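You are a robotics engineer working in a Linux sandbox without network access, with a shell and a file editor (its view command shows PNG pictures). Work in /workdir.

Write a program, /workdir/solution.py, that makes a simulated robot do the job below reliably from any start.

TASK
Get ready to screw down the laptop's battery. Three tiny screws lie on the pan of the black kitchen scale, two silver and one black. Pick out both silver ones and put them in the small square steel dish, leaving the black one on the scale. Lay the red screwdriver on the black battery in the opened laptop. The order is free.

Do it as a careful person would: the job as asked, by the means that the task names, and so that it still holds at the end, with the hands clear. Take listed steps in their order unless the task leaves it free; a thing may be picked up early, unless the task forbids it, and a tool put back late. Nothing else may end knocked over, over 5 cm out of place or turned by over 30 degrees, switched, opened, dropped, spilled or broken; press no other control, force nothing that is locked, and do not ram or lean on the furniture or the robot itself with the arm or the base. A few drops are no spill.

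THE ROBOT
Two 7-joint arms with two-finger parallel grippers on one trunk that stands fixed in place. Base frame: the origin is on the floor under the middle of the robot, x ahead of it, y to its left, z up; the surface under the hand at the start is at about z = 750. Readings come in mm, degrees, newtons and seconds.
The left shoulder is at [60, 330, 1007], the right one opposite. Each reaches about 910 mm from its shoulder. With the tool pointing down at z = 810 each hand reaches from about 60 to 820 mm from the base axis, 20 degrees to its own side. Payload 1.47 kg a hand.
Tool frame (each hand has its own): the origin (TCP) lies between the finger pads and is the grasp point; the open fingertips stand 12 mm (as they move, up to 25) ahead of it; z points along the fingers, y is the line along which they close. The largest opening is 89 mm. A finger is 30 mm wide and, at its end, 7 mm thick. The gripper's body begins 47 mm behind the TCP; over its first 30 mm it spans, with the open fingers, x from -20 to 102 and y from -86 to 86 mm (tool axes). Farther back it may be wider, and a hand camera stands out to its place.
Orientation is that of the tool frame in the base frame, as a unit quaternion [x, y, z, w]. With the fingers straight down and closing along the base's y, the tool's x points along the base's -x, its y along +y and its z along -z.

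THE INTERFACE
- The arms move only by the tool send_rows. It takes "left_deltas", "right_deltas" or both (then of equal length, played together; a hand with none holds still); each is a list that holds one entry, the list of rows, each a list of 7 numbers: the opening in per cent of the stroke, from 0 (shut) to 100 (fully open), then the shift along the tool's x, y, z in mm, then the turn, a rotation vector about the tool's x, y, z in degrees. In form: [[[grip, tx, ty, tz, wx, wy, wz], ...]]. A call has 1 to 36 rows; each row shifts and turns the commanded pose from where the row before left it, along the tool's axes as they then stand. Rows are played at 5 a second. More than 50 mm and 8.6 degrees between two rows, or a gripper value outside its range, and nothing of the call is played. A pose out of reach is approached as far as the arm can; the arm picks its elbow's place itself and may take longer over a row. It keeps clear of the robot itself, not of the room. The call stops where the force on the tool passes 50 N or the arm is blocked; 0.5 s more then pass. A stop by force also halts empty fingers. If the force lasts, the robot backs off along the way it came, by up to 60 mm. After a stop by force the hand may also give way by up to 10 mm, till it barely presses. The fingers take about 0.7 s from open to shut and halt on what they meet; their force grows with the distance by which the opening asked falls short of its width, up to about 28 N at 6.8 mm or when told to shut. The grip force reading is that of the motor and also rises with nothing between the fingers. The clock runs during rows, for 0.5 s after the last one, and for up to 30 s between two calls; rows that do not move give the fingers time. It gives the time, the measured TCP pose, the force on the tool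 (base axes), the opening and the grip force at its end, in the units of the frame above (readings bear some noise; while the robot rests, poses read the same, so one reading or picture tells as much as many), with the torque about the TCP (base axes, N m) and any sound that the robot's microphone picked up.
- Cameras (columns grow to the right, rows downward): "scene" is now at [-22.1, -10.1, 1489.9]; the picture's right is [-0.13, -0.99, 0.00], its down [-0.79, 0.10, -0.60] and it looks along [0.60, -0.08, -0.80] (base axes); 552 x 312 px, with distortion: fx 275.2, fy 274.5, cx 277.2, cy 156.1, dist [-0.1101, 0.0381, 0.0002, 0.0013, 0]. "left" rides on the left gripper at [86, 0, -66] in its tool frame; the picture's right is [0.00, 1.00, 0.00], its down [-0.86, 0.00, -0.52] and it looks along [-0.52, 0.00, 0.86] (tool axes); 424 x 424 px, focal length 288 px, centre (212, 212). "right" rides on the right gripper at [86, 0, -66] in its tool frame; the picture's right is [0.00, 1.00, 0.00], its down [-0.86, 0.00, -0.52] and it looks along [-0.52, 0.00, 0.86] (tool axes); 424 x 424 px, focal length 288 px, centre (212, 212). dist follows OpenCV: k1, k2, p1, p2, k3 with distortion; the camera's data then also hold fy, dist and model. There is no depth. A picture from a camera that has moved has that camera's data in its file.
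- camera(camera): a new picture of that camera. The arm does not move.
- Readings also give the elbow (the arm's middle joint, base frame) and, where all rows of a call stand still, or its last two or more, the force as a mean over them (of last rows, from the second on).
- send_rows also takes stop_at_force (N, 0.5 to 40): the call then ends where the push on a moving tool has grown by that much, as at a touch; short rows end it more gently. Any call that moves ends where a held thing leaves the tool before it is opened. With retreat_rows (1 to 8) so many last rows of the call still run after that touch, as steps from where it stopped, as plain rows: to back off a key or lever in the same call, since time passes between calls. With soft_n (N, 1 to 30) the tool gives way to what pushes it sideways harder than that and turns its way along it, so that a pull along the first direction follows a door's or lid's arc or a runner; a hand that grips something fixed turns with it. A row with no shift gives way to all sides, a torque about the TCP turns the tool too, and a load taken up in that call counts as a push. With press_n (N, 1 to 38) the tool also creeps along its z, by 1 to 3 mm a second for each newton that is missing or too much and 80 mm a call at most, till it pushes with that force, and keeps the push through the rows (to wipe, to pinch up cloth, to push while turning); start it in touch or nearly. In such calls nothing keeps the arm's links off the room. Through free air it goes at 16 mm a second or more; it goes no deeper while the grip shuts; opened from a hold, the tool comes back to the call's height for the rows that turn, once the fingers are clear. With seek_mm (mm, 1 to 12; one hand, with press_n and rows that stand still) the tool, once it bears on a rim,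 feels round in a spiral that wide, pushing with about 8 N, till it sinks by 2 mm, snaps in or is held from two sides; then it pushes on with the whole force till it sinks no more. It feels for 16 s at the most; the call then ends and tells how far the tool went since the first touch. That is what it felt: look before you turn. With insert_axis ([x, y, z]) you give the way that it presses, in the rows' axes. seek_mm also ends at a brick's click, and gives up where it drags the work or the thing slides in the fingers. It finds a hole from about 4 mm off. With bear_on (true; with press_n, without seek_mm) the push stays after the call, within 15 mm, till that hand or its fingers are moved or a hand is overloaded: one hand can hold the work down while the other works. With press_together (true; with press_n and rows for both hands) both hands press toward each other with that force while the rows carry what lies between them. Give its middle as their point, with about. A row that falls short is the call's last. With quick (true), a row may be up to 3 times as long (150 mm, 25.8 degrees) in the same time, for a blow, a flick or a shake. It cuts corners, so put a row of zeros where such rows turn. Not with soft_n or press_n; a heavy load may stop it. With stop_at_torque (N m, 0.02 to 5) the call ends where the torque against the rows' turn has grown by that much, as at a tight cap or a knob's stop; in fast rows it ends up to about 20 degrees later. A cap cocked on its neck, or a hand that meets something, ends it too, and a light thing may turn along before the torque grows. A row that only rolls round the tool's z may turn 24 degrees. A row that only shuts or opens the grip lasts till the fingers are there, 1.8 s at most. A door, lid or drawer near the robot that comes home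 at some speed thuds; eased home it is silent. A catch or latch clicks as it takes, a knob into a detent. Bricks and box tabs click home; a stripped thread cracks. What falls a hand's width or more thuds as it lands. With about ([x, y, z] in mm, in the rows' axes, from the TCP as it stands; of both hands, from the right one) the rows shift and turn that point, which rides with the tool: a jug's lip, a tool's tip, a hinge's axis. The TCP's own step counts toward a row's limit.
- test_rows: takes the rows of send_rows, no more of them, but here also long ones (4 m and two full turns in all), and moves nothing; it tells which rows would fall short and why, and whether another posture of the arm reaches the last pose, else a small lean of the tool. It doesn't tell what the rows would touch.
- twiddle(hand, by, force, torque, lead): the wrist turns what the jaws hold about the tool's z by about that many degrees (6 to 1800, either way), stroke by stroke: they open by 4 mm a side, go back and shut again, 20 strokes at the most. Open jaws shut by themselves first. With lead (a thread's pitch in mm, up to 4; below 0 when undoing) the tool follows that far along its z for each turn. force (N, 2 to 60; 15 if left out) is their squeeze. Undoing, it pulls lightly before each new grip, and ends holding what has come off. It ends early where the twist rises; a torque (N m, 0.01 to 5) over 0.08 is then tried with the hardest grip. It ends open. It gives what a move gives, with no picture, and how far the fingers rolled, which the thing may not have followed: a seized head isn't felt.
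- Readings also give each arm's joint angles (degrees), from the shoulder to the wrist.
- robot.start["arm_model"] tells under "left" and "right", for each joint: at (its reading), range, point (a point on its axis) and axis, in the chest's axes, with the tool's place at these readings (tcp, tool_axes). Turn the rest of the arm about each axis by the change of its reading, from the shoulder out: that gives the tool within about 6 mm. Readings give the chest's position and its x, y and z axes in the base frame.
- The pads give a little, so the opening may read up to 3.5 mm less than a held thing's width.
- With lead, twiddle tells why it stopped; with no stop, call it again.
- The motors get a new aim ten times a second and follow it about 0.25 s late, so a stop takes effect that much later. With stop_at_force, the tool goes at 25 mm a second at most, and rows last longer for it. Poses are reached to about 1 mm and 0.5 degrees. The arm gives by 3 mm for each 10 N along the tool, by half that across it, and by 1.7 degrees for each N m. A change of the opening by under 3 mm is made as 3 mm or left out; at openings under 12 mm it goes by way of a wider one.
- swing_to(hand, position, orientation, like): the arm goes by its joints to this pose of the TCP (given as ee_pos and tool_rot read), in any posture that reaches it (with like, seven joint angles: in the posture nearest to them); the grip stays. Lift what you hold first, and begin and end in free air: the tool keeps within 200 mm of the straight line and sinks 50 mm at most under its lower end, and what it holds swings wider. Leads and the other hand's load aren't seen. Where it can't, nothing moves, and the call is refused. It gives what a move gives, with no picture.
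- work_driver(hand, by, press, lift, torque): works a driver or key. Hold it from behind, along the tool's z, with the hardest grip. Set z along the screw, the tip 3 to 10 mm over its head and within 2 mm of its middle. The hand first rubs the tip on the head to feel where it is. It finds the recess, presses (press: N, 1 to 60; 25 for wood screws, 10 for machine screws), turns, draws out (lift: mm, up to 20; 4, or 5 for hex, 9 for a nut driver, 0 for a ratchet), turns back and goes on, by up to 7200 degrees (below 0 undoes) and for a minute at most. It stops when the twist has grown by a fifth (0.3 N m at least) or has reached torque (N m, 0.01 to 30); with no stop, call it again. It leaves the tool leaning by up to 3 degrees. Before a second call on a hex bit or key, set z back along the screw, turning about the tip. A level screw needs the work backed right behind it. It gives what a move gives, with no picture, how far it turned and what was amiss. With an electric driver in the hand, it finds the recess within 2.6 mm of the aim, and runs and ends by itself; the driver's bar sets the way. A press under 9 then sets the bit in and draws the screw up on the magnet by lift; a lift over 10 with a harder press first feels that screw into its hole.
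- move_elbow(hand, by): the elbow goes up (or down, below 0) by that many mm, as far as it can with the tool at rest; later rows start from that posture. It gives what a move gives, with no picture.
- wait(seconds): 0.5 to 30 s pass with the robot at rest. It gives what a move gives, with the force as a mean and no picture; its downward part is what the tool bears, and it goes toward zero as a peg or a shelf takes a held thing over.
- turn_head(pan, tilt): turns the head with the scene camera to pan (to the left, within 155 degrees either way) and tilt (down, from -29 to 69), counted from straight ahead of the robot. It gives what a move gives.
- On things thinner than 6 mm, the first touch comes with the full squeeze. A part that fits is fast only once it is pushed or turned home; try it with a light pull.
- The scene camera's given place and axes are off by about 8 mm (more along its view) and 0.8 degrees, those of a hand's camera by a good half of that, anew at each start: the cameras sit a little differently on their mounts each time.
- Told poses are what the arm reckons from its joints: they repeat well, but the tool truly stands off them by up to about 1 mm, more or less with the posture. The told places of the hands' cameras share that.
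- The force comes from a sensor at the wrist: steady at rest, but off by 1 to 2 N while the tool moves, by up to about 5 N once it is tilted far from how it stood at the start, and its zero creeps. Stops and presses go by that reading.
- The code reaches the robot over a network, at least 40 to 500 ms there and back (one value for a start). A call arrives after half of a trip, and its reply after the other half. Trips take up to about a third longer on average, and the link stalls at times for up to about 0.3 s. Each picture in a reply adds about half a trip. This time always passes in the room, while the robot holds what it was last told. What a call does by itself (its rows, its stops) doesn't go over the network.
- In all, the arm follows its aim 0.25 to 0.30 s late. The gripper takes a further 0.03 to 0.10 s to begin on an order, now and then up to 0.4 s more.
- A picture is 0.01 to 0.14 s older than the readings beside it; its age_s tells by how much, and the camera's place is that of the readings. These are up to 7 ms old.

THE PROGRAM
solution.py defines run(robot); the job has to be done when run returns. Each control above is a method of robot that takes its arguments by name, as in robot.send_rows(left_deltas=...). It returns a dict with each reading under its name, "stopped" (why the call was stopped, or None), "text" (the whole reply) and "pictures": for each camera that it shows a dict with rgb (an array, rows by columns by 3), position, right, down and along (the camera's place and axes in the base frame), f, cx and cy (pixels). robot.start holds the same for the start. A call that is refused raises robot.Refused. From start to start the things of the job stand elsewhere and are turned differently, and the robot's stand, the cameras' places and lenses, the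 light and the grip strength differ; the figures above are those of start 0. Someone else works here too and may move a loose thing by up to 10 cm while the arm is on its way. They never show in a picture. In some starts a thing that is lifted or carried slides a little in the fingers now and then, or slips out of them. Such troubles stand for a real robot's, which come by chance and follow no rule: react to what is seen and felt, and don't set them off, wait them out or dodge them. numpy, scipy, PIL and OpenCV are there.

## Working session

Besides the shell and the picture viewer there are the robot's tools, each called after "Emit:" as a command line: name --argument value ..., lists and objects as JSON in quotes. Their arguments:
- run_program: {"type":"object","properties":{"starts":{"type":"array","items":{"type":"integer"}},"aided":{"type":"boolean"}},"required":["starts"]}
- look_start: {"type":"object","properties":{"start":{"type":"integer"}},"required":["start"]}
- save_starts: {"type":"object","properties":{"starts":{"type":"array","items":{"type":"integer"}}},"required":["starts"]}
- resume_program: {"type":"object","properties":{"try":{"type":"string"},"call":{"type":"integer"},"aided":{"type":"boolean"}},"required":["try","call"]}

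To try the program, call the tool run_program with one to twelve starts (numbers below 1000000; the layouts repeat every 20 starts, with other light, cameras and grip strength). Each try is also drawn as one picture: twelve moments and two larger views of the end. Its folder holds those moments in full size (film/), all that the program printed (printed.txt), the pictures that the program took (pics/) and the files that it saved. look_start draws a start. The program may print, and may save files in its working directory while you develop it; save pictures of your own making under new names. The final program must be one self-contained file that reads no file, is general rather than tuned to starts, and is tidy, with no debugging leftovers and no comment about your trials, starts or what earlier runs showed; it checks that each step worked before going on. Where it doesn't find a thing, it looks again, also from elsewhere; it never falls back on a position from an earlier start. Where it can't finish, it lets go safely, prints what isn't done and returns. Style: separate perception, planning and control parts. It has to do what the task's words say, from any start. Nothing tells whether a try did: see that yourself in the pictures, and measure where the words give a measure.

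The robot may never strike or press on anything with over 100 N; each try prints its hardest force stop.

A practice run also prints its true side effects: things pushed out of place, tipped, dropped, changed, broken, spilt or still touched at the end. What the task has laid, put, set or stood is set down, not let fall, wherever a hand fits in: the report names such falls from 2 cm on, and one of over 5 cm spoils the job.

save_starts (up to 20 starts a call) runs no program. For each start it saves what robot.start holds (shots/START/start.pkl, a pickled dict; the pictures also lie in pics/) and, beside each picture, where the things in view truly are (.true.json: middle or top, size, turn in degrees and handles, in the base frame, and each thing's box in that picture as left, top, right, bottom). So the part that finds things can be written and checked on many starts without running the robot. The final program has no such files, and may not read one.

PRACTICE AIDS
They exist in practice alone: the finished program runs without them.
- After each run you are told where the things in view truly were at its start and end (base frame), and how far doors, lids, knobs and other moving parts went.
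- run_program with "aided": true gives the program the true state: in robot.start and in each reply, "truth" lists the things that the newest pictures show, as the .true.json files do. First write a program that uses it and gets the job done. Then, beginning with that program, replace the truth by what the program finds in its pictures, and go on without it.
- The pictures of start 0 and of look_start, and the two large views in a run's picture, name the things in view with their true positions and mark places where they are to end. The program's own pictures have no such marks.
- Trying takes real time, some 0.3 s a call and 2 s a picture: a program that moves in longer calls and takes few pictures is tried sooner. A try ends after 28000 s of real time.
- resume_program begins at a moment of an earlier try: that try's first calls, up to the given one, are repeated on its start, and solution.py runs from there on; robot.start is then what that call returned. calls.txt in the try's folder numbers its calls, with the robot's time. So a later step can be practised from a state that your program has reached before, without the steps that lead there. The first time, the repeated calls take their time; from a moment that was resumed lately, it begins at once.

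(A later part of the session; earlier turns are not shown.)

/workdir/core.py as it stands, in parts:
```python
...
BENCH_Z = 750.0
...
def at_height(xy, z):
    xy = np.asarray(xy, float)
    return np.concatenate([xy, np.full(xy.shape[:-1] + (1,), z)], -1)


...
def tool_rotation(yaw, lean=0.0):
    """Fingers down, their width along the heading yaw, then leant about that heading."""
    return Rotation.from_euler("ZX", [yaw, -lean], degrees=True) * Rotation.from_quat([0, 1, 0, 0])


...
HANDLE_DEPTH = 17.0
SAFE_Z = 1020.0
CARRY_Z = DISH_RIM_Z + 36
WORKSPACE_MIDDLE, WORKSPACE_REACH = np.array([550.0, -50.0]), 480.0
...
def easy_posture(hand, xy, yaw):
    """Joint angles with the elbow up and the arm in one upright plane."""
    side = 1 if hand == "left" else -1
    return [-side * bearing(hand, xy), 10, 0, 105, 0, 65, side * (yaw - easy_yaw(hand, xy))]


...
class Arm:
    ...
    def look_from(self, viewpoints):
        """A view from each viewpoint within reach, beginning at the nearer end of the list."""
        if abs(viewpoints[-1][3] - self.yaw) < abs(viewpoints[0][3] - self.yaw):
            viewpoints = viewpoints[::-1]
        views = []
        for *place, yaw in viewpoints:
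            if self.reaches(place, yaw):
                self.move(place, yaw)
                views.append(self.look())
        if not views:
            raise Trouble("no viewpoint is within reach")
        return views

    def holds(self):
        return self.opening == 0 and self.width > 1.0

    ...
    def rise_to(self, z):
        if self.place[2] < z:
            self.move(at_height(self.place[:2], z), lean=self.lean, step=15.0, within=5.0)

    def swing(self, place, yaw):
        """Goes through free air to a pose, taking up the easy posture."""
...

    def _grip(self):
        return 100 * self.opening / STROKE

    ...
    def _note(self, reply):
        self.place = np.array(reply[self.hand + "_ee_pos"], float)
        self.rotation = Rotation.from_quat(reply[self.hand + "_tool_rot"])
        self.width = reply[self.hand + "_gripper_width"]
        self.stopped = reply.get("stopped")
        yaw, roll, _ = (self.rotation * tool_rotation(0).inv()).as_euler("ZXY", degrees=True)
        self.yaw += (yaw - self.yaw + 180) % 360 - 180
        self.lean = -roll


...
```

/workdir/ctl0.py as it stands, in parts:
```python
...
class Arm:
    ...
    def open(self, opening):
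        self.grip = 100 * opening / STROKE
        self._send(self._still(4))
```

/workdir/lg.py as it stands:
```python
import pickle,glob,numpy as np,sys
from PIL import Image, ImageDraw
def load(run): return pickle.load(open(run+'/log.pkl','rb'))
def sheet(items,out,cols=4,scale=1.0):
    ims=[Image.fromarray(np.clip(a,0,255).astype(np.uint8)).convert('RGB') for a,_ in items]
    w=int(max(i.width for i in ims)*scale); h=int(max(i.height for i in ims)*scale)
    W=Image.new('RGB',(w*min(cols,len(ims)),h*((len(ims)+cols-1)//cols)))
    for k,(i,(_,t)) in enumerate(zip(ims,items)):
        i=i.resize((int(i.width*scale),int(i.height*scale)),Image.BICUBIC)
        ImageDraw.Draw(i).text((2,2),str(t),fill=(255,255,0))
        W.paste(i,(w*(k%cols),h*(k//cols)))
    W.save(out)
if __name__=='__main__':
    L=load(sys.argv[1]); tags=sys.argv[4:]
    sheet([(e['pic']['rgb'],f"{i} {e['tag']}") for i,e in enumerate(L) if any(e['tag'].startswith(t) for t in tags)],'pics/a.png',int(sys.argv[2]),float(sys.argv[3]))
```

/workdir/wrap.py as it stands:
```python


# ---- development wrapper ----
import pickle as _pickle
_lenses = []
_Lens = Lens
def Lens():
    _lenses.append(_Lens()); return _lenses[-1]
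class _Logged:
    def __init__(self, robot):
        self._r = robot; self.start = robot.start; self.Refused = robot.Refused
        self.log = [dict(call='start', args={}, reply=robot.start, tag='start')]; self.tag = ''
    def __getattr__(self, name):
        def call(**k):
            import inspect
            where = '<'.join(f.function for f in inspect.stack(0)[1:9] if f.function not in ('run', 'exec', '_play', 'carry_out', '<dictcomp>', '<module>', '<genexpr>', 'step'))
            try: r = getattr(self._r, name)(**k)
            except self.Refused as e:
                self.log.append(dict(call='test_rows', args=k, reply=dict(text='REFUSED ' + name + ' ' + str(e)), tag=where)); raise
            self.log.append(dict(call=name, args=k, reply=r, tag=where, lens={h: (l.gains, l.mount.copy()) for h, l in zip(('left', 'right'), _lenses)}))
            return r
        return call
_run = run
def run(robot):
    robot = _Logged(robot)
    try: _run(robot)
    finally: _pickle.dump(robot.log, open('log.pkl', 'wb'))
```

View /workdir/runs/007_start25/film.png

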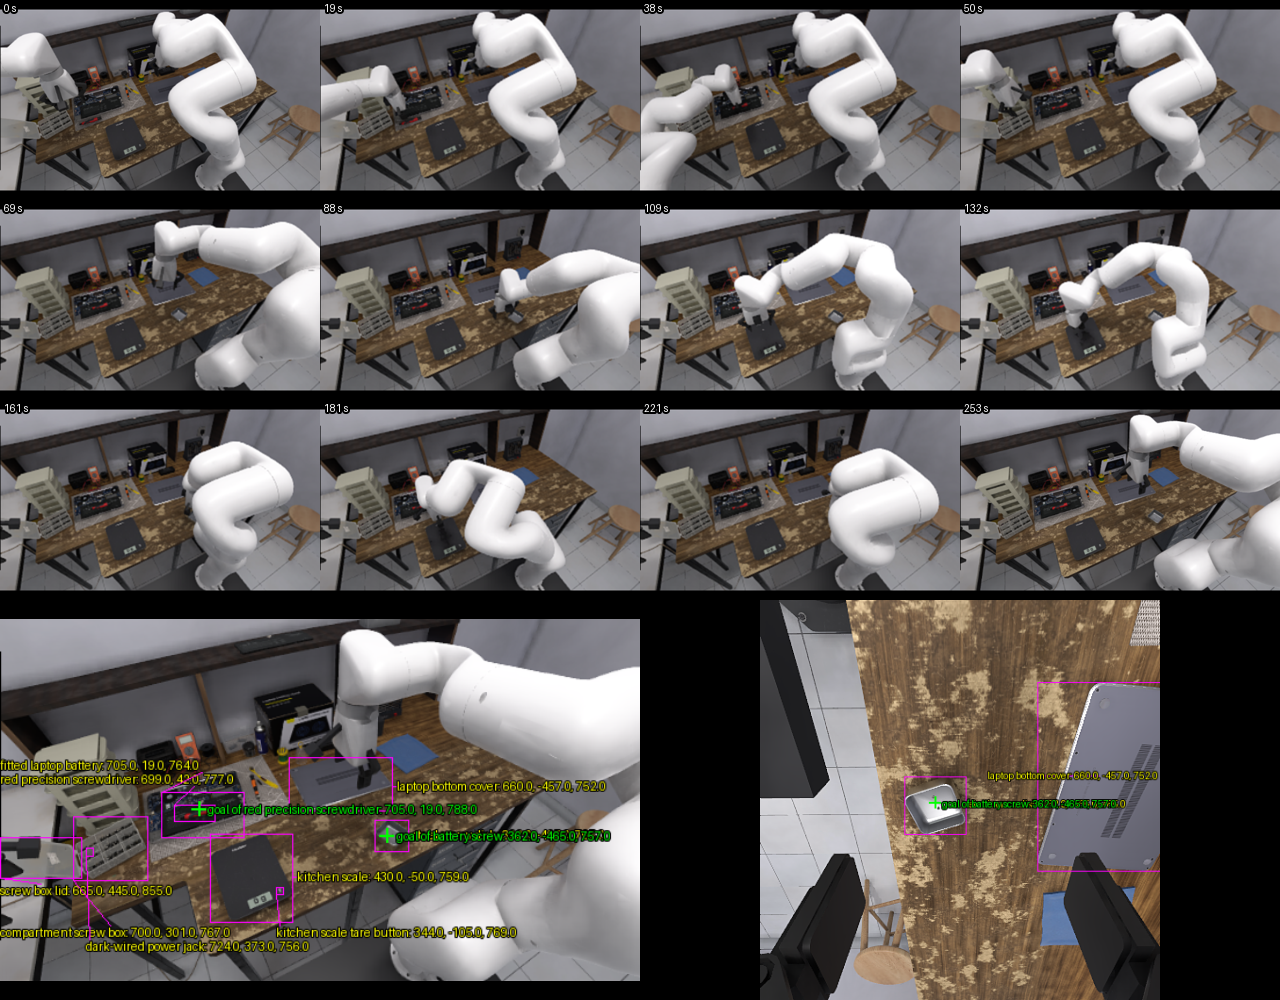

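```bash
cd /workdir; cat > trace.py <<'E'
import pickle,sys,numpy as np
from core import *
L=pickle.load(open(sys.argv[1]+'/log.pkl','rb')); a=int(sys.argv[2]) if len(sys.argv)>2 else 0; b=int(sys.argv[3]) if len(sys.argv)>3 else len(L)
for i,e in enumerate(L):
    if not a<=i<b: continue
    r=e['reply']; k=e['args']
    if e['call']=='test_rows':
        if 'every row' not in r['text']: print(i,'test',e['tag'][:40],r['text'][:140])
        continue
    if e['call']=='camera':
        if 'look_from' not in e['tag']: print(i,'pic',e['tag'][:40])
        continue
    h='left' if 'left_deltas' in k or k.get('hand')=='left' else 'right'
    y,l,_=(Rotation.from_quat(r[h+'_tool_rot'])*tool_rotation(0).inv()).as_euler('ZXY',degrees=True)
    J=r.get(h+'_joint angles') or []
    print(i,h[0],np.round(r[h+'_ee_pos']).astype(int),f"y{y:.0f} l{-l:.0f} w{r[h+'_gripper_width']:.1f}",'J',np.round(J).astype(int)[[0,1,2,6]] if len(J) else '',e['tag'][:38],(r['stopped'] or '')[:100] if 'changed by as much' not in (r['stopped'] or '') else 'TOUCH','SHORT' if 'out of reach' in r['text'] else '')
E
python trace.py runs/007_start25
```

```text
0 r [ 552 -357 1015] y0 l-0 w88.8 J [-106  -26   90  156] start  
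1 l [ 530  100 1020] y20 l-0 w88.8 J [  24    9    2 -134] swing<surveys<_survey  
3 l [ 530  101 1010] y20 l0 w88.8 J [  24    9    2 -134] move<look_from<surveys<_survey  
6 l [600 189 969] y60 l-0 w88.8 J [  19   17   -5 -106] move<look_from<surveys<_survey  
9 l [560 120 950] y130 l-0 w88.8 J [ 30  15  -8 -29] move<look_from<surveys<_survey  
12 l [539 150 959] y-130 l0 w88.8 J [ 36   9 -16  69] move<look_from<surveys<_survey  
16 l [626 107 860] y86 l0 w88.8 J [ 22  32   0 -72] move<_pick  
17 pic look<_pick<_run_code
18 l [626 107 860] y86 l0 w29.6 J [ 22  32   0 -72] set_opening<_pick  
19 l [625 109 813] y86 l-0 w29.6 J [ 21  36   0 -73] move<_pick  
20 pic look<_pick<_run_code
21 l [625 109 779] y86 l-0 w29.6 J [ 21  39   0 -73] advance<feel_down<_pick  
22 l [625 109 779] y86 l-0 w21.2 J [ 21  39   0 -73] set_opening<_pick  
23 l [625 109 812] y86 l-0 w21.2 J [ 21  36   1 -72] move<rise_to<_pick  
26 l [698  28 812] y86 l0 w21.2 J [ 25  61   1 -68] move<_lay  
27 pic look<_lay<_run_code
28 l [698  27 794] y86 l0 w21.2 J [ 25  62   1 -68] advance<feel_down<_lay TOUCH 
29 l [698  27 795] y86 l0 w21.2 J [ 25  62   1 -68] advance<feel_down<_lay  
30 l [698  27 795] y86 l0 w30.0 J [ 25  62   1 -68] set_opening<_lay  
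31 l [698  28 846] y86 l0 w30.0 J [ 25  59   2 -68] advance<_lay  
32 l [698  28 846] y86 l0 w88.8 J [ 25  59   2 -68] set_opening<_back_off<_clear_bench<sur  
33 l [ 493  123 1020] y86 l0 w88.8 J [ 22   0   3 -68] move<_clear_bench<surveys<_survey  
34 l [ 530  100 1020] y20 l-0 w88.8 J [  20    9    6 -133] swing<surveys<_survey  
36 l [ 530   99 1010] y20 l0 w88.8 J [  20    9    6 -133] move<look_from<surveys<_survey  
39 l [600 190 970] y60 l-0 w88.8 J [  16   17   -1 -106] move<look_from<surveys<_survey  
42 l [560 121 950] y130 l-0 w88.8 J [ 27  14  -5 -28] move<look_from<surveys<_survey  
45 l [540 149 960] y-130 l-0 w88.8 J [ 32   9 -12  69] move<look_from<surveys<_survey  
47 l [ 509  161 1019] y-130 l-0 w88.8 J [ 33   0 -12  70] move<_clear_bench<_rest<_safely  
48 l [ 400  340 1049] y90 l0 w88.8 J [ -1 -27  -1 -91] swing<_rest<_safely<_run_code  
49 r [ 450 -299 1020] y-40 l0 w88.8 J [   5  -17   -1 -136] swing<surveys<search  
51 r [ 450 -300 1001] y-40 l-0 w88.8 J [   5  -16   -1 -135] move<look_from<surveys<search  
54 r [ 500 -170  969] y-150 l-0 w88.8 J [  5   0  15 -10] move<look_from<surveys<search  
57 r [ 439 -150  989] y90 l0 w88.8 J [  2 -11  22 112] move<look_from<surveys<search  
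60 r [ 449 -348  834] y51 l-0 w88.8 J [-12  -2  10 125] move<look_from<_views_of<_look_in_dish  
63 r [ 378 -378  835] y172 l0 w88.8 J [ -4 -16  -4   1] move<look_from<_views_of<_look_in_dish  
66 r [ 438 -426  835] y-68 l0 w88.8 J [   5   -2  -19 -125] move<look_from<_views_of<_look_in_dish  
69 r [ 368 -507  835] y-84 l-0 w88.8 J [  -4  -10  -26 -121] move<look_from<_views_of<_look_in_dish  
72 r [ 323 -444  835] y156 l-0 w88.8 J [-20 -23  -3   2] move<look_from<_views_of<_look_in_dish  
75 r [ 400 -436  834] y36 l-0 w88.8 J [-34  -9  17 123] move<look_from<_views_of<_look_in_dish  
78 r [431 -50 880] y92 l0 w88.8 J [ -8   8  46 131] move<look_from<_views_of<_look_at_pan  
81 r [432 -50 879] y176 l-0 w88.8 J [-18  10  56  50] move<look_from<_views_of<_look_at_pan  
84 r [432 -50 880] y-102 l-0 w88.8 J [-32  16  71 -27] move<look_from<_views_of<_look_at_pan  
87 r [432 -50 880] y-18 l0 w88.8 J [-39  32  83 -97] move<look_from<_views_of<_look_at_pan  
89 r [474 -55 827] y-146 l0 w88.8 J [-11  24  47  17] move<_pick  
90 r [474 -55 827] y-146 l-0 w21.6 J [-11  23  47  17] set_opening<_pick  
91 r [474 -55 806] y-146 l0 w21.6 J [-10  26  45  18] move<_pick  
92 pic look<_pick<_run_code
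93 r [474 -55 794] y-146 l0 w21.6 J [-10  28  45  20] advance<feel_down<_pick TOUCH 
94 r [474 -55 795] y-146 l0 w21.6 J [-10  28  45  20] advance<feel_down<_pick  
95 r [474 -55 795] y-146 l0 w4.8 J [-10  28  45  20] set_opening<_pick  
96 r [474 -55 816] y-146 l0 w4.8 J [-11  25  47  18] move<rise_to<_put_in_dish  
97 r [ 328 -476  816] y-160 l0 w4.8 J [-49 -16  22 -56] move<_put_in_dish  
98 pic look<_put_in_dish<_run_code
99 r [ 367 -474  816] y-160 l0 w4.8 J [-49  -9  25 -50] move<_put_in_dish  
100 pic look<_put_in_dish<_run_code
101 r [ 366 -474  779] y-160 l0 w4.8 J [-50  -2  25 -46] advance<feel_down<_put_in_dish TOUCH 
102 r [ 366 -474  780] y-160 l0 w4.8 J [-50  -2  25 -46] advance<feel_down<_put_in_dish  
103 r [ 366 -474  780] y-160 l0 w12.8 J [-50  -2  25 -46] set_opening<_put_in_dish  
104 r [ 367 -474  836] y-160 l-0 w12.8 J [-48 -13  23 -51] advance<_put_in_dish  
105 r [ 367 -474  836] y-160 l0 w88.8 J [-48 -13  23 -51] set_opening<_look_in_dish  
107 r [ 366 -509  835] y-84 l-0 w88.8 J [ -40   -9   10 -128] move<look_from<_views_of<_look_in_dish  
110 r [ 322 -446  834] y156 l-0 w88.8 J [-52 -26  31 -14] move<look_from<_views_of<_look_in_dish  
113 r [ 399 -438  836] y36 l-0 w88.8 J [-83 -20  67 105] move<look_from<_views_of<_look_in_dish  
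116 r [430 -49 878] y92 l0 w88.8 J [-68 -26 100 102] move<look_from<_views_of<_look_at_pan  
119 r [432 -51 880] y175 l-0 w88.8 J [-78 -14 113  30] move<look_from<_views_of<_look_at_pan  
122 r [430 -49 880] y-101 l-0 w88.8 J [-89  -9 125 -49] move<look_from<_views_of<_look_at_pan  
125 r [431 -50 880] y-18 l-0 w88.8 J [ -95   -8  131 -131] move<look_from<_views_of<_look_at_pan  
128 r [522 -49 817] y-24 l0 w88.8 J [-112  -31  140 -143] move<look_from<_choose_screw  
131 r [521 -49 818] y-86 l-0 w88.8 J [-104  -35  129  -86] move<look_from<_choose_screw  
134 r [521 -49 818] y-148 l-0 w88.8 J [-97 -43 119 -29] move<look_from<_choose_screw  
137 r [522 -49 818] y149 l0 w88.8 J [-92 -51 110  28] move<look_from<_choose_screw  
140 r [521 -49 819] y87 l0 w88.8 J [-89 -59 104  87] move<look_from<_choose_screw  
142 r [516 -50 825] y-149 l0 w88.8 J [-95 -42 118 -29] move<_pick  
143 r [516 -50 825] y-149 l0 w22.4 J [-95 -42 118 -29] set_opening<_pick  
144 r [516 -50 806] y-149 l0 w22.4 J [-96 -43 120 -30] move<_pick  
145 pic look<_pick<_run_code
146 r [516 -50 794] y-149 l0 w22.4 J [-97 -45 121 -30] advance<feel_down<_pick TOUCH 
147 r [516 -50 795] y-149 l0 w22.4 J [-97 -44 121 -30] advance<feel_down<_pick  
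148 r [516 -50 795] y-148 l0 w4.4 J [-97 -44 121 -31] set_opening<_pick  
149 r [516 -51 816] y-148 l0 w4.4 J [-96 -42 119 -30] move<rise_to<_put_in_dish  
150 r [ 328 -475  817] y-160 l-0 w4.4 J [-78 -24  55 -72] move<_put_in_dish  
151 pic look<_put_in_dish<_run_code
152 r [ 360 -453  816] y-160 l0 w4.4 J [-80 -22  62 -66] move<_put_in_dish  
153 pic look<_put_in_dish<_run_code
154 r [ 359 -454  781] y-160 l0 w4.4 J [-89 -11  71 -59] advance<feel_down<_put_in_dish TOUCH 
155 r [ 359 -454  782] y-160 l0 w4.4 J [-88 -12  70 -60] advance<feel_down<_put_in_dish  
156 r [ 359 -454  782] y-160 l0 w12.8 J [-88 -12  70 -60] set_opening<_put_in_dish  
157 r [ 359 -453  837] y-160 l0 w12.8 J [-76 -26  56 -66] advance<_put_in_dish  
158 r [ 359 -454  836] y-160 l-0 w88.4 J [-76 -26  56 -66] set_opening<_look_in_dish  
160 r [ 368 -509  836] y-84 l-0 w88.4 J [ -72  -11   43 -136] move<look_from<_views_of<_look_in_dish  
163 r [ 321 -446  835] y156 l-0 w88.4 J [-77 -39  58 -32] move<look_from<_views_of<_look_in_dish  
166 r [ 399 -437  835] y36 l0 w88.4 J [-100  -55   80   81] move<look_from<_views_of<_look_in_dish  
169 r [430 -49 882] y92 l0 w88.4 J [-66 -58  86  83] move<look_from<_views_of<_look_at_pan  
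172 r [431 -49 881] y176 l0 w88.4 J [-66 -43  92   7] move<look_from<_views_of<_look_at_pan  
175 r [431 -49 879] y-101 l-0 w88.4 J [-68 -25 101 -64] move<look_from<_views_of<_look_at_pan  
178 r [431 -48 880] y-18 l0 w88.4 J [ -79  -13  114 -136] move<look_from<_views_of<_look_at_pan  
180 r [ 443  -41 1020] y-18 l0 w88.4 J [ -69   -1  106 -126] move<_clear_bench<_rest<_safely  
181 r [ 400 -330 1050] y-90 l-0 w88.4 J [  1 -27  -1 -90] swing<_rest<_safely<_run_code  
```

```bash
cd /workdir; python - <<'E'
s=open('core.py').read()
s=s.replace('''            viewpoints = viewpoints[::-1]
        views = []
''','''            viewpoints = viewpoints[::-1]
        if self._is_twisted() and not self.holds():
            self.rise_to(SWING_Z)
            self.swing(at_height(viewpoints[0][:2], max(SWING_Z, viewpoints[0][2])), viewpoints[0][3])
        views = []
''')
s=s.replace('''    def _grip(self):''','''    def _is_twisted(self):
        """Turns of the wrist draw the shoulder round with them, in time towards its limits."""
        return abs(self.joints[0] - easy_posture(self.hand, self.place, self.yaw)[0]) > 45

    def _grip(self):''')
s=s.replace('''        self.stopped = reply.get("stopped")
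''','''        self.joints = reply[self.hand + "_joint angles"]
        self.stopped = reply.get("stopped")
''')
s=s.replace("SAFE_Z = 1020.0\n","SAFE_Z, SWING_Z = BENCH_Z + 270, BENCH_Z + 180\n")
open('core.py','w').write(s)
E
cat core.py wrap.py > solution.py
cat > result.py <<'E'
import sys,glob,json,os,re,numpy as np,cv2
from PIL import Image
from lg import sheet
# the last look into the dish and the last look at the pan of each try, from the pictures the program took
items=[]
runs=sorted(sum((glob.glob(f'runs/{p}*') for p in sys.argv[1:]),[]),key=lambda r:int(r.split('start')[1]))
for run in runs:
    P=[]
    for f in sorted(glob.glob(run+'/pics/*right.png')):
        j=f[:-4]+'.json'
        if os.path.exists(j): P.append((f,json.load(open(j))))
    z=lambda p:p[1]['position'][2]
    dish=[p for p in P if abs(z(p)-901)<4]; pan=[p for p in P if abs(z(p)-946)<4]
    name=run.split('start')[1]
    if dish: items.append((np.array(Image.open(dish[-2][0]))[35:175,142:282].repeat(2,0).repeat(2,1),name))
    if pan: items.append((cv2.resize(np.array(Image.open(pan[-2][0]))[0:330,47:377],(280,280),interpolation=cv2.INTER_AREA)*1.4,name))
sheet(items,'pics/a.png',6,1.0)
E
ls runs/007_start25/pics | tail -3; cat runs/007_start25/pics/$(ls runs/007_start25/pics | grep json | tail -1) | head -c 400
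```

```text
205_right.png
209_right.json
209_right.png
{"position": [349.2, -21.7, 946.5], "right": [0.3072, 0.9517, -0.0001], "down": [0.8132, -0.2625, 0.5195], "along": [0.4943, -0.1597, -0.8545], "f": 287.9, "cx": 212.0, "cy": 212.0, "age_s": 0.03}
```

Emit:
run_program --starts '[40,41,42,43,44,46,47,48,49,51]'

```text
start 40: the program ran to its end; ended at 242 s after 158 calls; force stops 0; side effects: none; picture: runs/008_start40/film.png
truly, at the start (base frame, mm): steel screw dish middle [434.0, -318.0, 765.0], turned 171.0 degrees; red precision screwdriver middle [625.0, 124.0, 762.0], turned -94.0 degrees; fitted laptop battery middle [705.0, 19.0, 764.0], turned -94.0 degrees; kitchen scale middle [430.0, -50.0, 759.0], turned -90.0 degrees; red screwdriver's swivel cap middle [620.0, 49.0, 762.0], turned to -0.0 degrees (shut 0.0, open 360.0); kitchen scale tare button middle [344.0, -105.0, 769.0], slid to -0.0 (shut 0.0, open 2.0); compartment screw box middle [701.0, 301.0, 767.0], turned -76.0 degrees; screw box lid middle [665.0, 445.0, 855.0], turned to 125.6 degrees (shut 0.0, open 185.0); laptop screen middle [758.0, 29.0, 754.0], turned to -0.0 degrees (shut 0.0, open 130.0); opened laptop middle [758.0, 29.0, 762.0], turned -94.0 degrees; woven work mat middle [756.0, -27.0, 751.0], turned -90.0 degrees
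truly, at the end (base frame, mm): steel screw dish middle [434.0, -318.0, 765.0], turned 171.0 degrees; red precision screwdriver middle [698.0, 45.0, 777.0], turned -94.0 degrees; fitted laptop battery middle [705.0, 19.0, 764.0], turned -94.0 degrees; screw box lid middle [665.0, 445.0, 855.0], turned to 125.6 degrees (shut 0.0, open 185.0); kitchen scale tare button middle [344.0, -105.0, 769.0], slid to -0.0 (shut 0.0, open 2.0); kitchen scale middle [430.0, -50.0, 759.0], turned -90.0 degrees; laptop bottom cover middle [659.0, -457.0, 752.0], turned -95.0 degrees; compartment screw box middle [701.0, 301.0, 767.0], turned -76.0 degrees
truly, parts that move: red screwdriver's swivel cap turns from 0 (shut) to 360 (open) degrees: -0 at the start, -0 to -0 on the way, 0 at the end; kitchen scale tare button slides from 0 (shut) to 2 (open) mm: -0 at the start, -0 to -0 on the way, -0 at the end; screw box lid turns from 0 (shut) to 185 (open) degrees: 125.6 at the start, 125.6 to 125.6 on the way, 125.6 at the end; laptop screen turns from 0 (shut) to 130 (open) degrees: -0 at the start, -0 to -0 on the way, -0 at the end; left laptop fan turns from 0 (shut) to 360 (open) degrees: 0 at the start, 0 to 0 on the way, -0 at the end; middle tower drawer slides from 0 (shut) to 105 (open) mm: 0 at the start, 0 to 0 on the way, 0 at the end; fourth tower drawer slides from 0 (shut) to 105 (open) mm: 0 at the start, 0 to 0 on the way, 0 at the end; second tower drawer slides from 0 (shut) to 105 (open) mm: 0 at the start, 0 to 0 on the way, 0 at the end
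Done: lay the red screwdriver on the battery
Done: put both silver screws in the dish

start 41: the program ran to its end; ended at 435 s after 338 calls; force stops 0; side effects: none; picture: runs/008_start41/film.png
truly, at the start (base frame, mm): steel screw dish middle [495.0, -390.0, 765.0], turned -178.0 degrees; red precision screwdriver middle [675.0, 174.0, 762.0], turned -94.0 degrees; fitted laptop battery middle [755.0, 69.0, 764.0], turned -94.0 degrees; kitchen scale tare button middle [394.0, -55.0, 769.0], slid to -0.0 (shut 0.0, open 2.0); kitchen scale middle [480.0, 0.0, 759.0], turned -90.0 degrees
truly, at the end (base frame, mm): steel screw dish middle [495.0, -390.0, 765.0], turned -178.0 degrees; red precision screwdriver middle [675.0, 174.0, 762.0], turned -94.0 degrees; fitted laptop battery middle [755.0, 69.0, 764.0], turned -94.0 degrees; screw box lid middle [715.0, 495.0, 855.0], turned to 125.6 degrees (shut 0.0, open 185.0); laptop bottom cover middle [709.0, -407.0, 752.0], turned -95.0 degrees; large hinge plate middle [726.0, 403.0, 754.0], turned -73.0 degrees; port board middle [722.0, 420.0, 755.0], turned 25.0 degrees; kitchen scale middle [480.0, 0.0, 759.0], turned -90.0 degrees
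truly, parts that move: kitchen scale tare button slides from 0 (shut) to 2 (open) mm: -0 at the start, -0 to -0 on the way, -0 at the end; red screwdriver's swivel cap turns from 0 (shut) to 360 (open) degrees: -0 at the start, -0 to -0 on the way, -0 at the end; laptop screen turns from 0 (shut) to 130 (open) degrees: -0 at the start, -0 to -0 on the way, -0 at the end; left laptop fan turns from 0 (shut) to 360 (open) degrees: 0 at the start, 0 to 0 on the way, 0 at the end; top tower drawer slides from 0 (shut) to 105 (open) mm: 0 at the start, 0 to 0 on the way, 0 at the end; right laptop fan turns from 0 (shut) to 360 (open) degrees: 0 at the start, 0 to 0 on the way, 0 at the end; fourth tower drawer slides from 0 (shut) to 105 (open) mm: 0 at the start, 0 to 0 on the way, 0 at the end; middle tower drawer slides from 0 (shut) to 105 (open) mm: 0 at the start, 0 to 0 on the way, 0 at the end
Trying again to lay the red screwdriver on the battery: the screwdriver is not where it was
Trying again to lay the red screwdriver on the battery: the screwdriver is not where it was
Trying again to lay the red screwdriver on the battery: the screwdriver is not where it was
Trying again to lay the red screwdriver on the battery: the screwdriver is not where it was
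Trying again to lay the red screwdriver on the battery: the screwdriver is not where it was
Trying again to lay the red screwdriver on the battery: the screwdriver is not where it was
Trying again to lay the red screwdriver on the battery: the screwdriver is not where it was
Trying again to lay the red screwdriver on the battery: the screwdriver is not where it was
Not done: lay the red screwdriver on the battery (the screwdriver is not where it was)
Done: put both silver screws in the dish

start 42: the program ran to its end; ended at 437 s after 284 calls; force stops 0; side effects: none; picture: runs/008_start42/film.png
truly, at the start (base frame, mm): steel screw dish middle [552.0, -148.0, 765.0], turned 164.0 degrees; red precision screwdriver middle [725.0, 174.0, 762.0], turned -94.0 degrees; fitted laptop battery middle [805.0, 69.0, 764.0], turned -94.0 degrees; kitchen scale tare button middle [444.0, -55.0, 769.0], slid to -0.0 (shut 0.0, open 2.0); kitchen scale middle [530.0, 0.0, 759.0], turned -90.0 degrees; red screwdriver's swivel cap middle [720.0, 99.0, 762.0], turned to -0.0 degrees (shut 0.0, open 360.0)
truly, at the end (base frame, mm): steel screw dish middle [552.0, -148.0, 765.0], turned 164.0 degrees; red precision screwdriver middle [801.0, 95.0, 777.0], turned -94.0 degrees; fitted laptop battery middle [805.0, 69.0, 764.0], turned -94.0 degrees; kitchen scale tare button middle [444.0, -55.0, 769.0], slid to -0.0 (shut 0.0, open 2.0); screw box lid middle [765.0, 495.0, 855.0], turned to 125.6 degrees (shut 0.0, open 185.0)
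truly, parts that move: kitchen scale tare button slides from 0 (shut) to 2 (open) mm: -0 at the start, -0 to -0 on the way, -0 at the end; red screwdriver's swivel cap turns from 0 (shut) to 360 (open) degrees: -0 at the start, -0 to -0 on the way, 0 at the end; laptop screen turns from 0 (shut) to 130 (open) degrees: -0 at the start, -0 to -0 on the way, -0 at the end; screw box lid turns from 0 (shut) to 185 (open) degrees: 125.6 at the start, 125.6 to 125.6 on the way, 125.6 at the end; top tower drawer slides from 0 (shut) to 105 (open) mm: 0 at the start, 0 to 0 on the way, 0 at the end; fourth tower drawer slides from 0 (shut) to 105 (open) mm: 0 at the start, 0 to 0 on the way, 0 at the end; left laptop fan turns from 0 (shut) to 360 (open) degrees: 0 at the start, 0 to 0 on the way, 0 at the end; middle tower drawer slides from 0 (shut) to 105 (open) mm: 0 at the start, 0 to 0 on the way, 0 at the end
Trying again to lay the red screwdriver on the battery: the battery is not where it was
Trying again to lay the red screwdriver on the battery: the battery is not where it was
Trying again to lay the red screwdriver on the battery: a pose is out of reach
Trying again to lay the red screwdriver on the battery: a pose is out of reach
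Trying again to lay the red screwdriver on the battery: a pose is out of reach
Trying again to lay the red screwdriver on the battery: a pose is out of reach
Trying again to lay the red screwdriver on the battery: a pose is out of reach
Not done: lay the red screwdriver on the battery (a pose is out of reach)
Done: put both silver screws in the dish

start 43: the program ran to its end; ended at 269 s after 179 calls; force stops 0; side effects: none; picture: runs/008_start43/film.png
truly, at the start (base frame, mm): steel screw dish middle [391.0, -259.0, 765.0], turned -174.0 degrees; red precision screwdriver middle [625.0, 224.0, 762.0], turned -94.0 degrees; fitted laptop battery middle [705.0, 119.0, 764.0], turned -94.0 degrees; kitchen scale tare button middle [344.0, -5.0, 769.0], slid to -0.0 (shut 0.0, open 2.0); kitchen scale middle [430.0, 50.0, 759.0], turned -90.0 degrees; red screwdriver's swivel cap middle [620.0, 149.0, 762.0], turned to -0.0 degrees (shut 0.0, open 360.0); laptop bottom cover middle [659.0, -357.0, 752.0], turned -95.0 degrees; orange screwdriver middle [728.0, -70.0, 758.0], turned -7.0 degrees; loose rubber foot middle [766.0, -95.0, 753.0], turned 10.0 degrees; cleaning toothbrush middle [779.0, -111.0, 758.0], turned 20.0 degrees; orange screwdriver's swivel cap middle [791.0, -78.0, 761.0], turned to 0.0 degrees (shut 0.0, open 360.0)
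truly, at the end (base frame, mm): steel screw dish middle [391.0, -259.0, 765.0], turned -174.0 degrees; red precision screwdriver middle [697.0, 138.0, 777.0], turned -94.0 degrees; fitted laptop battery middle [705.0, 119.0, 764.0], turned -94.0 degrees; screw box lid middle [665.0, 545.0, 855.0], turned to 125.6 degrees (shut 0.0, open 185.0); laptop bottom cover middle [659.0, -357.0, 752.0], turned -95.0 degrees; kitchen scale middle [430.0, 50.0, 759.0], turned -90.0 degrees; compartment screw box middle [701.0, 401.0, 767.0], turned -76.0 degrees; kitchen scale tare button middle [344.0, -5.0, 769.0], slid to -0.0 (shut 0.0, open 2.0)
truly, parts that move: kitchen scale tare button slides from 0 (shut) to 2 (open) mm: -0 at the start, -0 to -0 on the way, -0 at the end; red screwdriver's swivel cap turns from 0 (shut) to 360 (open) degrees: -0 at the start, -0 to -0 on the way, 0 at the end; orange screwdriver's swivel cap turns from 0 (shut) to 360 (open) degrees: 0 at the start, 0 to 0 on the way, 0 at the end; laptop screen turns from 0 (shut) to 130 (open) degrees: -0 at the start, -0 to -0 on the way, -0 at the end; right laptop fan turns from 0 (shut) to 360 (open) degrees: 0 at the start, 0 to 0 on the way, -0 at the end; left laptop fan turns from 0 (shut) to 360 (open) degrees: 0 at the start, 0 to 0 on the way, -0 at the end; top tower drawer slides from 0 (shut) to 105 (open) mm: 0 at the start, 0 to 0 on the way, 0 at the end; fourth tower drawer slides from 0 (shut) to 105 (open) mm: 0 at the start, 0 to 0 on the way, 0 at the end
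Trying again to lay the red screwdriver on the battery: the screwdriver is not where it was
Done: lay the red screwdriver on the battery
Done: put both silver screws in the dish

start 44: the program ran to its end; ended at 279 s after 195 calls; force stops 0; side effects: none; picture: runs/008_start44/film.png
truly, at the start (base frame, mm): steel screw dish middle [509.0, -264.0, 765.0], turned 13.0 degrees; red precision screwdriver middle [675.0, 224.0, 762.0], turned -94.0 degrees; fitted laptop battery middle [755.0, 119.0, 764.0], turned -94.0 degrees; kitchen scale tare button middle [394.0, -5.0, 769.0], slid to -0.0 (shut 0.0, open 2.0); kitchen scale middle [480.0, 50.0, 759.0], turned -90.0 degrees; laptop bottom cover middle [709.0, -357.0, 752.0], turned -95.0 degrees
truly, at the end (base frame, mm): steel screw dish middle [509.0, -264.0, 765.0], turned 13.0 degrees; red precision screwdriver middle [750.0, 138.0, 777.0], turned -94.0 degrees; fitted laptop battery middle [755.0, 119.0, 764.0], turned -94.0 degrees; kitchen scale middle [480.0, 50.0, 759.0], turned -90.0 degrees; kitchen scale tare button middle [394.0, -5.0, 769.0], slid to -0.0 (shut 0.0, open 2.0); laptop bottom cover middle [709.0, -357.0, 752.0], turned -95.0 degrees
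truly, parts that move: kitchen scale tare button slides from 0 (shut) to 2 (open) mm: -0 at the start, -0 to -0 on the way, -0 at the end; red screwdriver's swivel cap turns from 0 (shut) to 360 (open) degrees: -0 at the start, -0 to -0 on the way, -0 at the end; laptop screen turns from 0 (shut) to 130 (open) degrees: -0 at the start, -0 to -0 on the way, -0 at the end; right laptop fan turns from 0 (shut) to 360 (open) degrees: 0 at the start, 0 to 0 on the way, 0 at the end; orange screwdriver's swivel cap turns from 0 (shut) to 360 (open) degrees: 0 at the start, 0 to 0 on the way, -0 at the end; left laptop fan turns from 0 (shut) to 360 (open) degrees: 0 at the start, 0 to 0 on the way, 0 at the end; top tower drawer slides from 0 (shut) to 105 (open) mm: 0 at the start, 0 to 0 on the way, 0 at the end; fourth tower drawer slides from 0 (shut) to 105 (open) mm: 0 at the start, 0 to 0 on the way, 0 at the end
Trying again to lay the red screwdriver on the battery: the screwdriver is not where it was
Trying again to lay the red screwdriver on the battery: the screwdriver is not where it was
Done: lay the red screwdriver on the battery
Done: put both silver screws in the dish

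start 46: the program ran to its end; ended at 238 s after 176 calls; force stops 0; side effects: none; picture: runs/008_start46/film.png
truly, at the start (base frame, mm): steel screw dish middle [536.0, -147.0, 765.0], turned 70.0 degrees; red precision screwdriver middle [675.0, 224.0, 762.0], turned -94.0 degrees; fitted laptop battery middle [755.0, 119.0, 764.0], turned -94.0 degrees; kitchen scale tare button middle [394.0, -5.0, 769.0], slid to -0.0 (shut 0.0, open 2.0); kitchen scale middle [480.0, 50.0, 759.0], turned -90.0 degrees; red screwdriver's swivel cap middle [670.0, 149.0, 762.0], turned to -0.0 degrees (shut 0.0, open 360.0); screw box lid middle [715.0, 545.0, 855.0], turned to 125.6 degrees (shut 0.0, open 185.0); compartment screw box middle [751.0, 401.0, 767.0], turned -76.0 degrees; large hinge plate middle [726.0, 453.0, 754.0], turned -73.0 degrees; port board middle [722.0, 470.0, 755.0], turned 25.0 degrees; port board middle [744.0, 460.0, 754.0], turned 7.0 degrees; small coin cell middle [742.0, 474.0, 754.0], turned -76.0 degrees; large coin cell middle [772.0, 454.0, 754.0], turned -75.0 degrees; dark-wired power jack middle [774.0, 473.0, 756.0], turned 14.0 degrees; top tower drawer middle [903.0, 372.0, 970.0], slid to 0.0 (shut 0.0, open 105.0); pink-wired power jack middle [774.0, 483.0, 756.0], turned -1.0 degrees
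truly, at the end (base frame, mm): steel screw dish middle [536.0, -147.0, 765.0], turned 70.0 degrees; red precision screwdriver middle [751.0, 135.0, 777.0], turned -94.0 degrees; fitted laptop battery middle [755.0, 119.0, 764.0], turned -94.0 degrees; kitchen scale middle [480.0, 50.0, 759.0], turned -90.0 degrees; screw box lid middle [715.0, 545.0, 855.0], turned to 125.6 degrees (shut 0.0, open 185.0); kitchen scale tare button middle [394.0, -5.0, 769.0], slid to -0.0 (shut 0.0, open 2.0); laptop bottom cover middle [709.0, -357.0, 752.0], turned -95.0 degrees
truly, parts that move: kitchen scale tare button slides from 0 (shut) to 2 (open) mm: -0 at the start, -0 to -0 on the way, -0 at the end; red screwdriver's swivel cap turns from 0 (shut) to 360 (open) degrees: -0 at the start, -0 to -0 on the way, 0 at the end; screw box lid turns from 0 (shut) to 185 (open) degrees: 125.6 at the start, 125.6 to 125.6 on the way, 125.6 at the end; top tower drawer slides from 0 (shut) to 105 (open) mm: 0 at the start, 0 to 0 on the way, 0 at the end; laptop screen turns from 0 (shut) to 130 (open) degrees: -0 at the start, -0 to -0 on the way, -0 at the end; right laptop fan turns from 0 (shut) to 360 (open) degrees: 0 at the start, 0 to 0 on the way, 0 at the end; orange screwdriver's swivel cap turns from 0 (shut) to 360 (open) degrees: 0 at the start, 0 to 0 on the way, -0 at the end; left laptop fan turns from 0 (shut) to 360 (open) degrees: 0 at the start, 0 to 0 on the way, 0 at the end
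Done: lay the red screwdriver on the battery
Done: put both silver screws in the dish

start 47: the program ran to its end; ended at 282 s after 157 calls; force stops 0; side effects: none; picture: runs/008_start47/film.png
truly, at the start (base frame, mm): steel screw dish middle [378.0, -366.0, 765.0], turned -79.0 degrees; red precision screwdriver middle [625.0, 174.0, 762.0], turned -94.0 degrees; fitted laptop battery middle [705.0, 69.0, 764.0], turned -94.0 degrees; kitchen scale tare button middle [344.0, -55.0, 769.0], slid to -0.0 (shut 0.0, open 2.0); kitchen scale middle [430.0, 0.0, 759.0], turned -90.0 degrees; laptop bottom cover middle [659.0, -407.0, 752.0], turned -95.0 degrees; red screwdriver's swivel cap middle [620.0, 99.0, 762.0], turned to -0.0 degrees (shut 0.0, open 360.0); orange screwdriver middle [728.0, -120.0, 758.0], turned -7.0 degrees
truly, at the end (base frame, mm): steel screw dish middle [378.0, -366.0, 765.0], turned -79.0 degrees; red precision screwdriver middle [697.0, 87.0, 777.0], turned -94.0 degrees; fitted laptop battery middle [705.0, 69.0, 764.0], turned -94.0 degrees; screw box lid middle [665.0, 495.0, 855.0], turned to 125.6 degrees (shut 0.0, open 185.0); kitchen scale tare button middle [344.0, -55.0, 769.0], slid to -0.0 (shut 0.0, open 2.0); laptop bottom cover middle [659.0, -407.0, 752.0], turned -95.0 degrees; compartment screw box middle [701.0, 351.0, 767.0], turned -76.0 degrees; kitchen scale middle [430.0, 0.0, 759.0], turned -90.0 degrees
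truly, parts that move: kitchen scale tare button slides from 0 (shut) to 2 (open) mm: -0 at the start, -0 to -0 on the way, -0 at the end; red screwdriver's swivel cap turns from 0 (shut) to 360 (open) degrees: -0 at the start, -0 to -0 on the way, -0 at the end; laptop screen turns from 0 (shut) to 130 (open) degrees: -0 at the start, -0 to -0 on the way, -0 at the end; top tower drawer slides from 0 (shut) to 105 (open) mm: 0 at the start, 0 to 0 on the way, 0 at the end; left laptop fan turns from 0 (shut) to 360 (open) degrees: 0 at the start, 0 to 0 on the way, -0 at the end; fourth tower drawer slides from 0 (shut) to 105 (open) mm: 0 at the start, 0 to 0 on the way, 0 at the end; middle tower drawer slides from 0 (shut) to 105 (open) mm: 0 at the start, 0 to 0 on the way, 0 at the end; second tower drawer slides from 0 (shut) to 105 (open) mm: 0 at the start, 0 to 0 on the way, 0 at the end
Done: lay the red screwdriver on the battery
Done: put both silver screws in the dish

start 48: the program ran to its end; ended at 264 s after 199 calls; force stops 0; side effects: none; picture: runs/008_start48/film.png
truly, at the start (base frame, mm): steel screw dish middle [484.0, -400.0, 765.0], turned 6.0 degrees; red precision screwdriver middle [625.0, 174.0, 762.0], turned -94.0 degrees; fitted laptop battery middle [705.0, 69.0, 764.0], turned -94.0 degrees; kitchen scale tare button middle [344.0, -55.0, 769.0], slid to -0.0 (shut 0.0, open 2.0); kitchen scale middle [430.0, 0.0, 759.0], turned -90.0 degrees; red screwdriver's swivel cap middle [620.0, 99.0, 762.0], turned to -0.0 degrees (shut 0.0, open 360.0); laptop bottom cover middle [659.0, -407.0, 752.0], turned -95.0 degrees; orange screwdriver middle [728.0, -120.0, 758.0], turned -7.0 degrees; loose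 rubber foot middle [766.0, -145.0, 753.0], turned 10.0 degrees
truly, at the end (base frame, mm): steel screw dish middle [484.0, -400.0, 765.0], turned 6.0 degrees; red precision screwdriver middle [696.0, 88.0, 777.0], turned -94.0 degrees; fitted laptop battery middle [705.0, 69.0, 764.0], turned -94.0 degrees; screw box lid middle [665.0, 495.0, 855.0], turned to 125.6 degrees (shut 0.0, open 185.0); kitchen scale tare button middle [344.0, -55.0, 769.0], slid to -0.0 (shut 0.0, open 2.0); laptop bottom cover middle [659.0, -407.0, 752.0], turned -95.0 degrees; compartment screw box middle [701.0, 351.0, 767.0], turned -76.0 degrees; kitchen scale middle [430.0, 0.0, 759.0], turned -90.0 degrees
truly, parts that move: kitchen scale tare button slides from 0 (shut) to 2 (open) mm: -0 at the start, -0 to -0 on the way, -0 at the end; red screwdriver's swivel cap turns from 0 (shut) to 360 (open) degrees: -0 at the start, -0 to -0 on the way, 0 at the end; laptop screen turns from 0 (shut) to 130 (open) degrees: -0 at the start, -0 to -0 on the way, -0 at the end; left laptop fan turns from 0 (shut) to 360 (open) degrees: 0 at the start, 0 to 0 on the way, 0 at the end; fourth tower drawer slides from 0 (shut) to 105 (open) mm: 0 at the start, 0 to 0 on the way, 0 at the end; right laptop fan turns from 0 (shut) to 360 (open) degrees: 0 at the start, 0 to 0 on the way, 0 at the end; middle tower drawer slides from 0 (shut) to 105 (open) mm: 0 at the start, 0 to 0 on the way, 0 at the end; second tower drawer slides from 0 (shut) to 105 (open) mm: 0 at the start, 0 to 0 on the way, 0 at the end
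Trying again to put both silver screws in the dish: cannot find a silver screw
Done: lay the red screwdriver on the battery
Done: put both silver screws in the dish

start 49: the program ran to its end; ended at 268 s after 197 calls; force stops 0; side effects: none; picture: runs/008_start49/film.png
truly, at the start (base frame, mm): steel screw dish middle [562.0, -337.0, 765.0], turned 126.0 degrees; red precision screwdriver middle [725.0, 224.0, 762.0], turned -94.0 degrees; fitted laptop battery middle [805.0, 119.0, 764.0], turned -94.0 degrees; kitchen scale tare button middle [444.0, -5.0, 769.0], slid to -0.0 (shut 0.0, open 2.0); kitchen scale middle [530.0, 50.0, 759.0], turned -90.0 degrees
truly, at the end (base frame, mm): steel screw dish middle [562.0, -337.0, 765.0], turned 126.0 degrees; red precision screwdriver middle [799.0, 144.0, 777.0], turned -94.0 degrees; fitted laptop battery middle [805.0, 119.0, 764.0], turned -94.0 degrees; kitchen scale middle [530.0, 50.0, 759.0], turned -90.0 degrees; kitchen scale tare button middle [444.0, -5.0, 769.0], slid to -0.0 (shut 0.0, open 2.0)
truly, parts that move: kitchen scale tare button slides from 0 (shut) to 2 (open) mm: -0 at the start, -0 to -0 on the way, -0 at the end; red screwdriver's swivel cap turns from 0 (shut) to 360 (open) degrees: -0 at the start, -0 to -0 on the way, -0 at the end; laptop screen turns from 0 (shut) to 130 (open) degrees: -0 at the start, -0 to -0 on the way, -0 at the end; left laptop fan turns from 0 (shut) to 360 (open) degrees: 0 at the start, 0 to 0 on the way, 0 at the end; top tower drawer slides from 0 (shut) to 105 (open) mm: 0 at the start, 0 to 0 on the way, 0 at the end; fourth tower drawer slides from 0 (shut) to 105 (open) mm: 0 at the start, 0 to 0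 on the way, 0 at the end; screw box lid turns from 0 (shut) to 185 (open) degrees: 125.6 at the start, 125.6 to 125.6 on the way, 125.6 at the end; right laptop fan turns from 0 (shut) to 360 (open) degrees: 0 at the start, 0 to 0 on the way, 0 at the end
Trying again to lay the red screwdriver on the battery: the battery is not where it was
Done: lay the red screwdriver on the battery
Done: put both silver screws in the dish

start 51: the program ran to its end; ended at 308 s after 180 calls; force stops 0; side effects: none; picture: runs/008_start51/film.png
truly, at the start (base frame, mm): steel screw dish middle [387.0, -224.0, 765.0], turned -174.0 degrees; red precision screwdriver middle [675.0, 224.0, 762.0], turned -94.0 degrees; fitted laptop battery middle [755.0, 119.0, 764.0], turned -94.0 degrees; kitchen scale tare button middle [394.0, -5.0, 769.0], slid to -0.0 (shut 0.0, open 2.0); kitchen scale middle [480.0, 50.0, 759.0], turned -90.0 degrees
truly, at the end (base frame, mm): steel screw dish middle [387.0, -224.0, 765.0], turned -174.0 degrees; red precision screwdriver middle [749.0, 136.0, 777.0], turned -94.0 degrees; fitted laptop battery middle [755.0, 119.0, 764.0], turned -94.0 degrees; kitchen scale middle [480.0, 50.0, 759.0], turned -90.0 degrees; screw box lid middle [715.0, 545.0, 855.0], turned to 125.6 degrees (shut 0.0, open 185.0); laptop bottom cover middle [709.0, -357.0, 752.0], turned -95.0 degrees; kitchen scale tare button middle [394.0, -5.0, 769.0], slid to -0.0 (shut 0.0, open 2.0)
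truly, parts that move: kitchen scale tare button slides from 0 (shut) to 2 (open) mm: -0 at the start, -0 to -0 on the way, -0 at the end; red screwdriver's swivel cap turns from 0 (shut) to 360 (open) degrees: -0 at the start, -0 to -0 on the way, 0 at the end; laptop screen turns from 0 (shut) to 130 (open) degrees: -0 at the start, -0 to -0 on the way, -0 at the end; right laptop fan turns from 0 (shut) to 360 (open) degrees: 0 at the start, 0 to 0 on the way, 0 at the end; orange screwdriver's swivel cap turns from 0 (shut) to 360 (open) degrees: 0 at the start, 0 to 0 on the way, -0 at the end; left laptop fan turns from 0 (shut) to 360 (open) degrees: 0 at the start, 0 to 0 on the way, 0 at the end; top tower drawer slides from 0 (shut) to 105 (open) mm: 0 at the start, 0 to 0 on the way, 0 at the end; fourth tower drawer slides from 0 (shut) to 105 (open) mm: 0 at the start, 0 to 0 on the way, 0 at the end
Done: lay the red screwdriver on the battery
Done: put both silver screws in the dish
```

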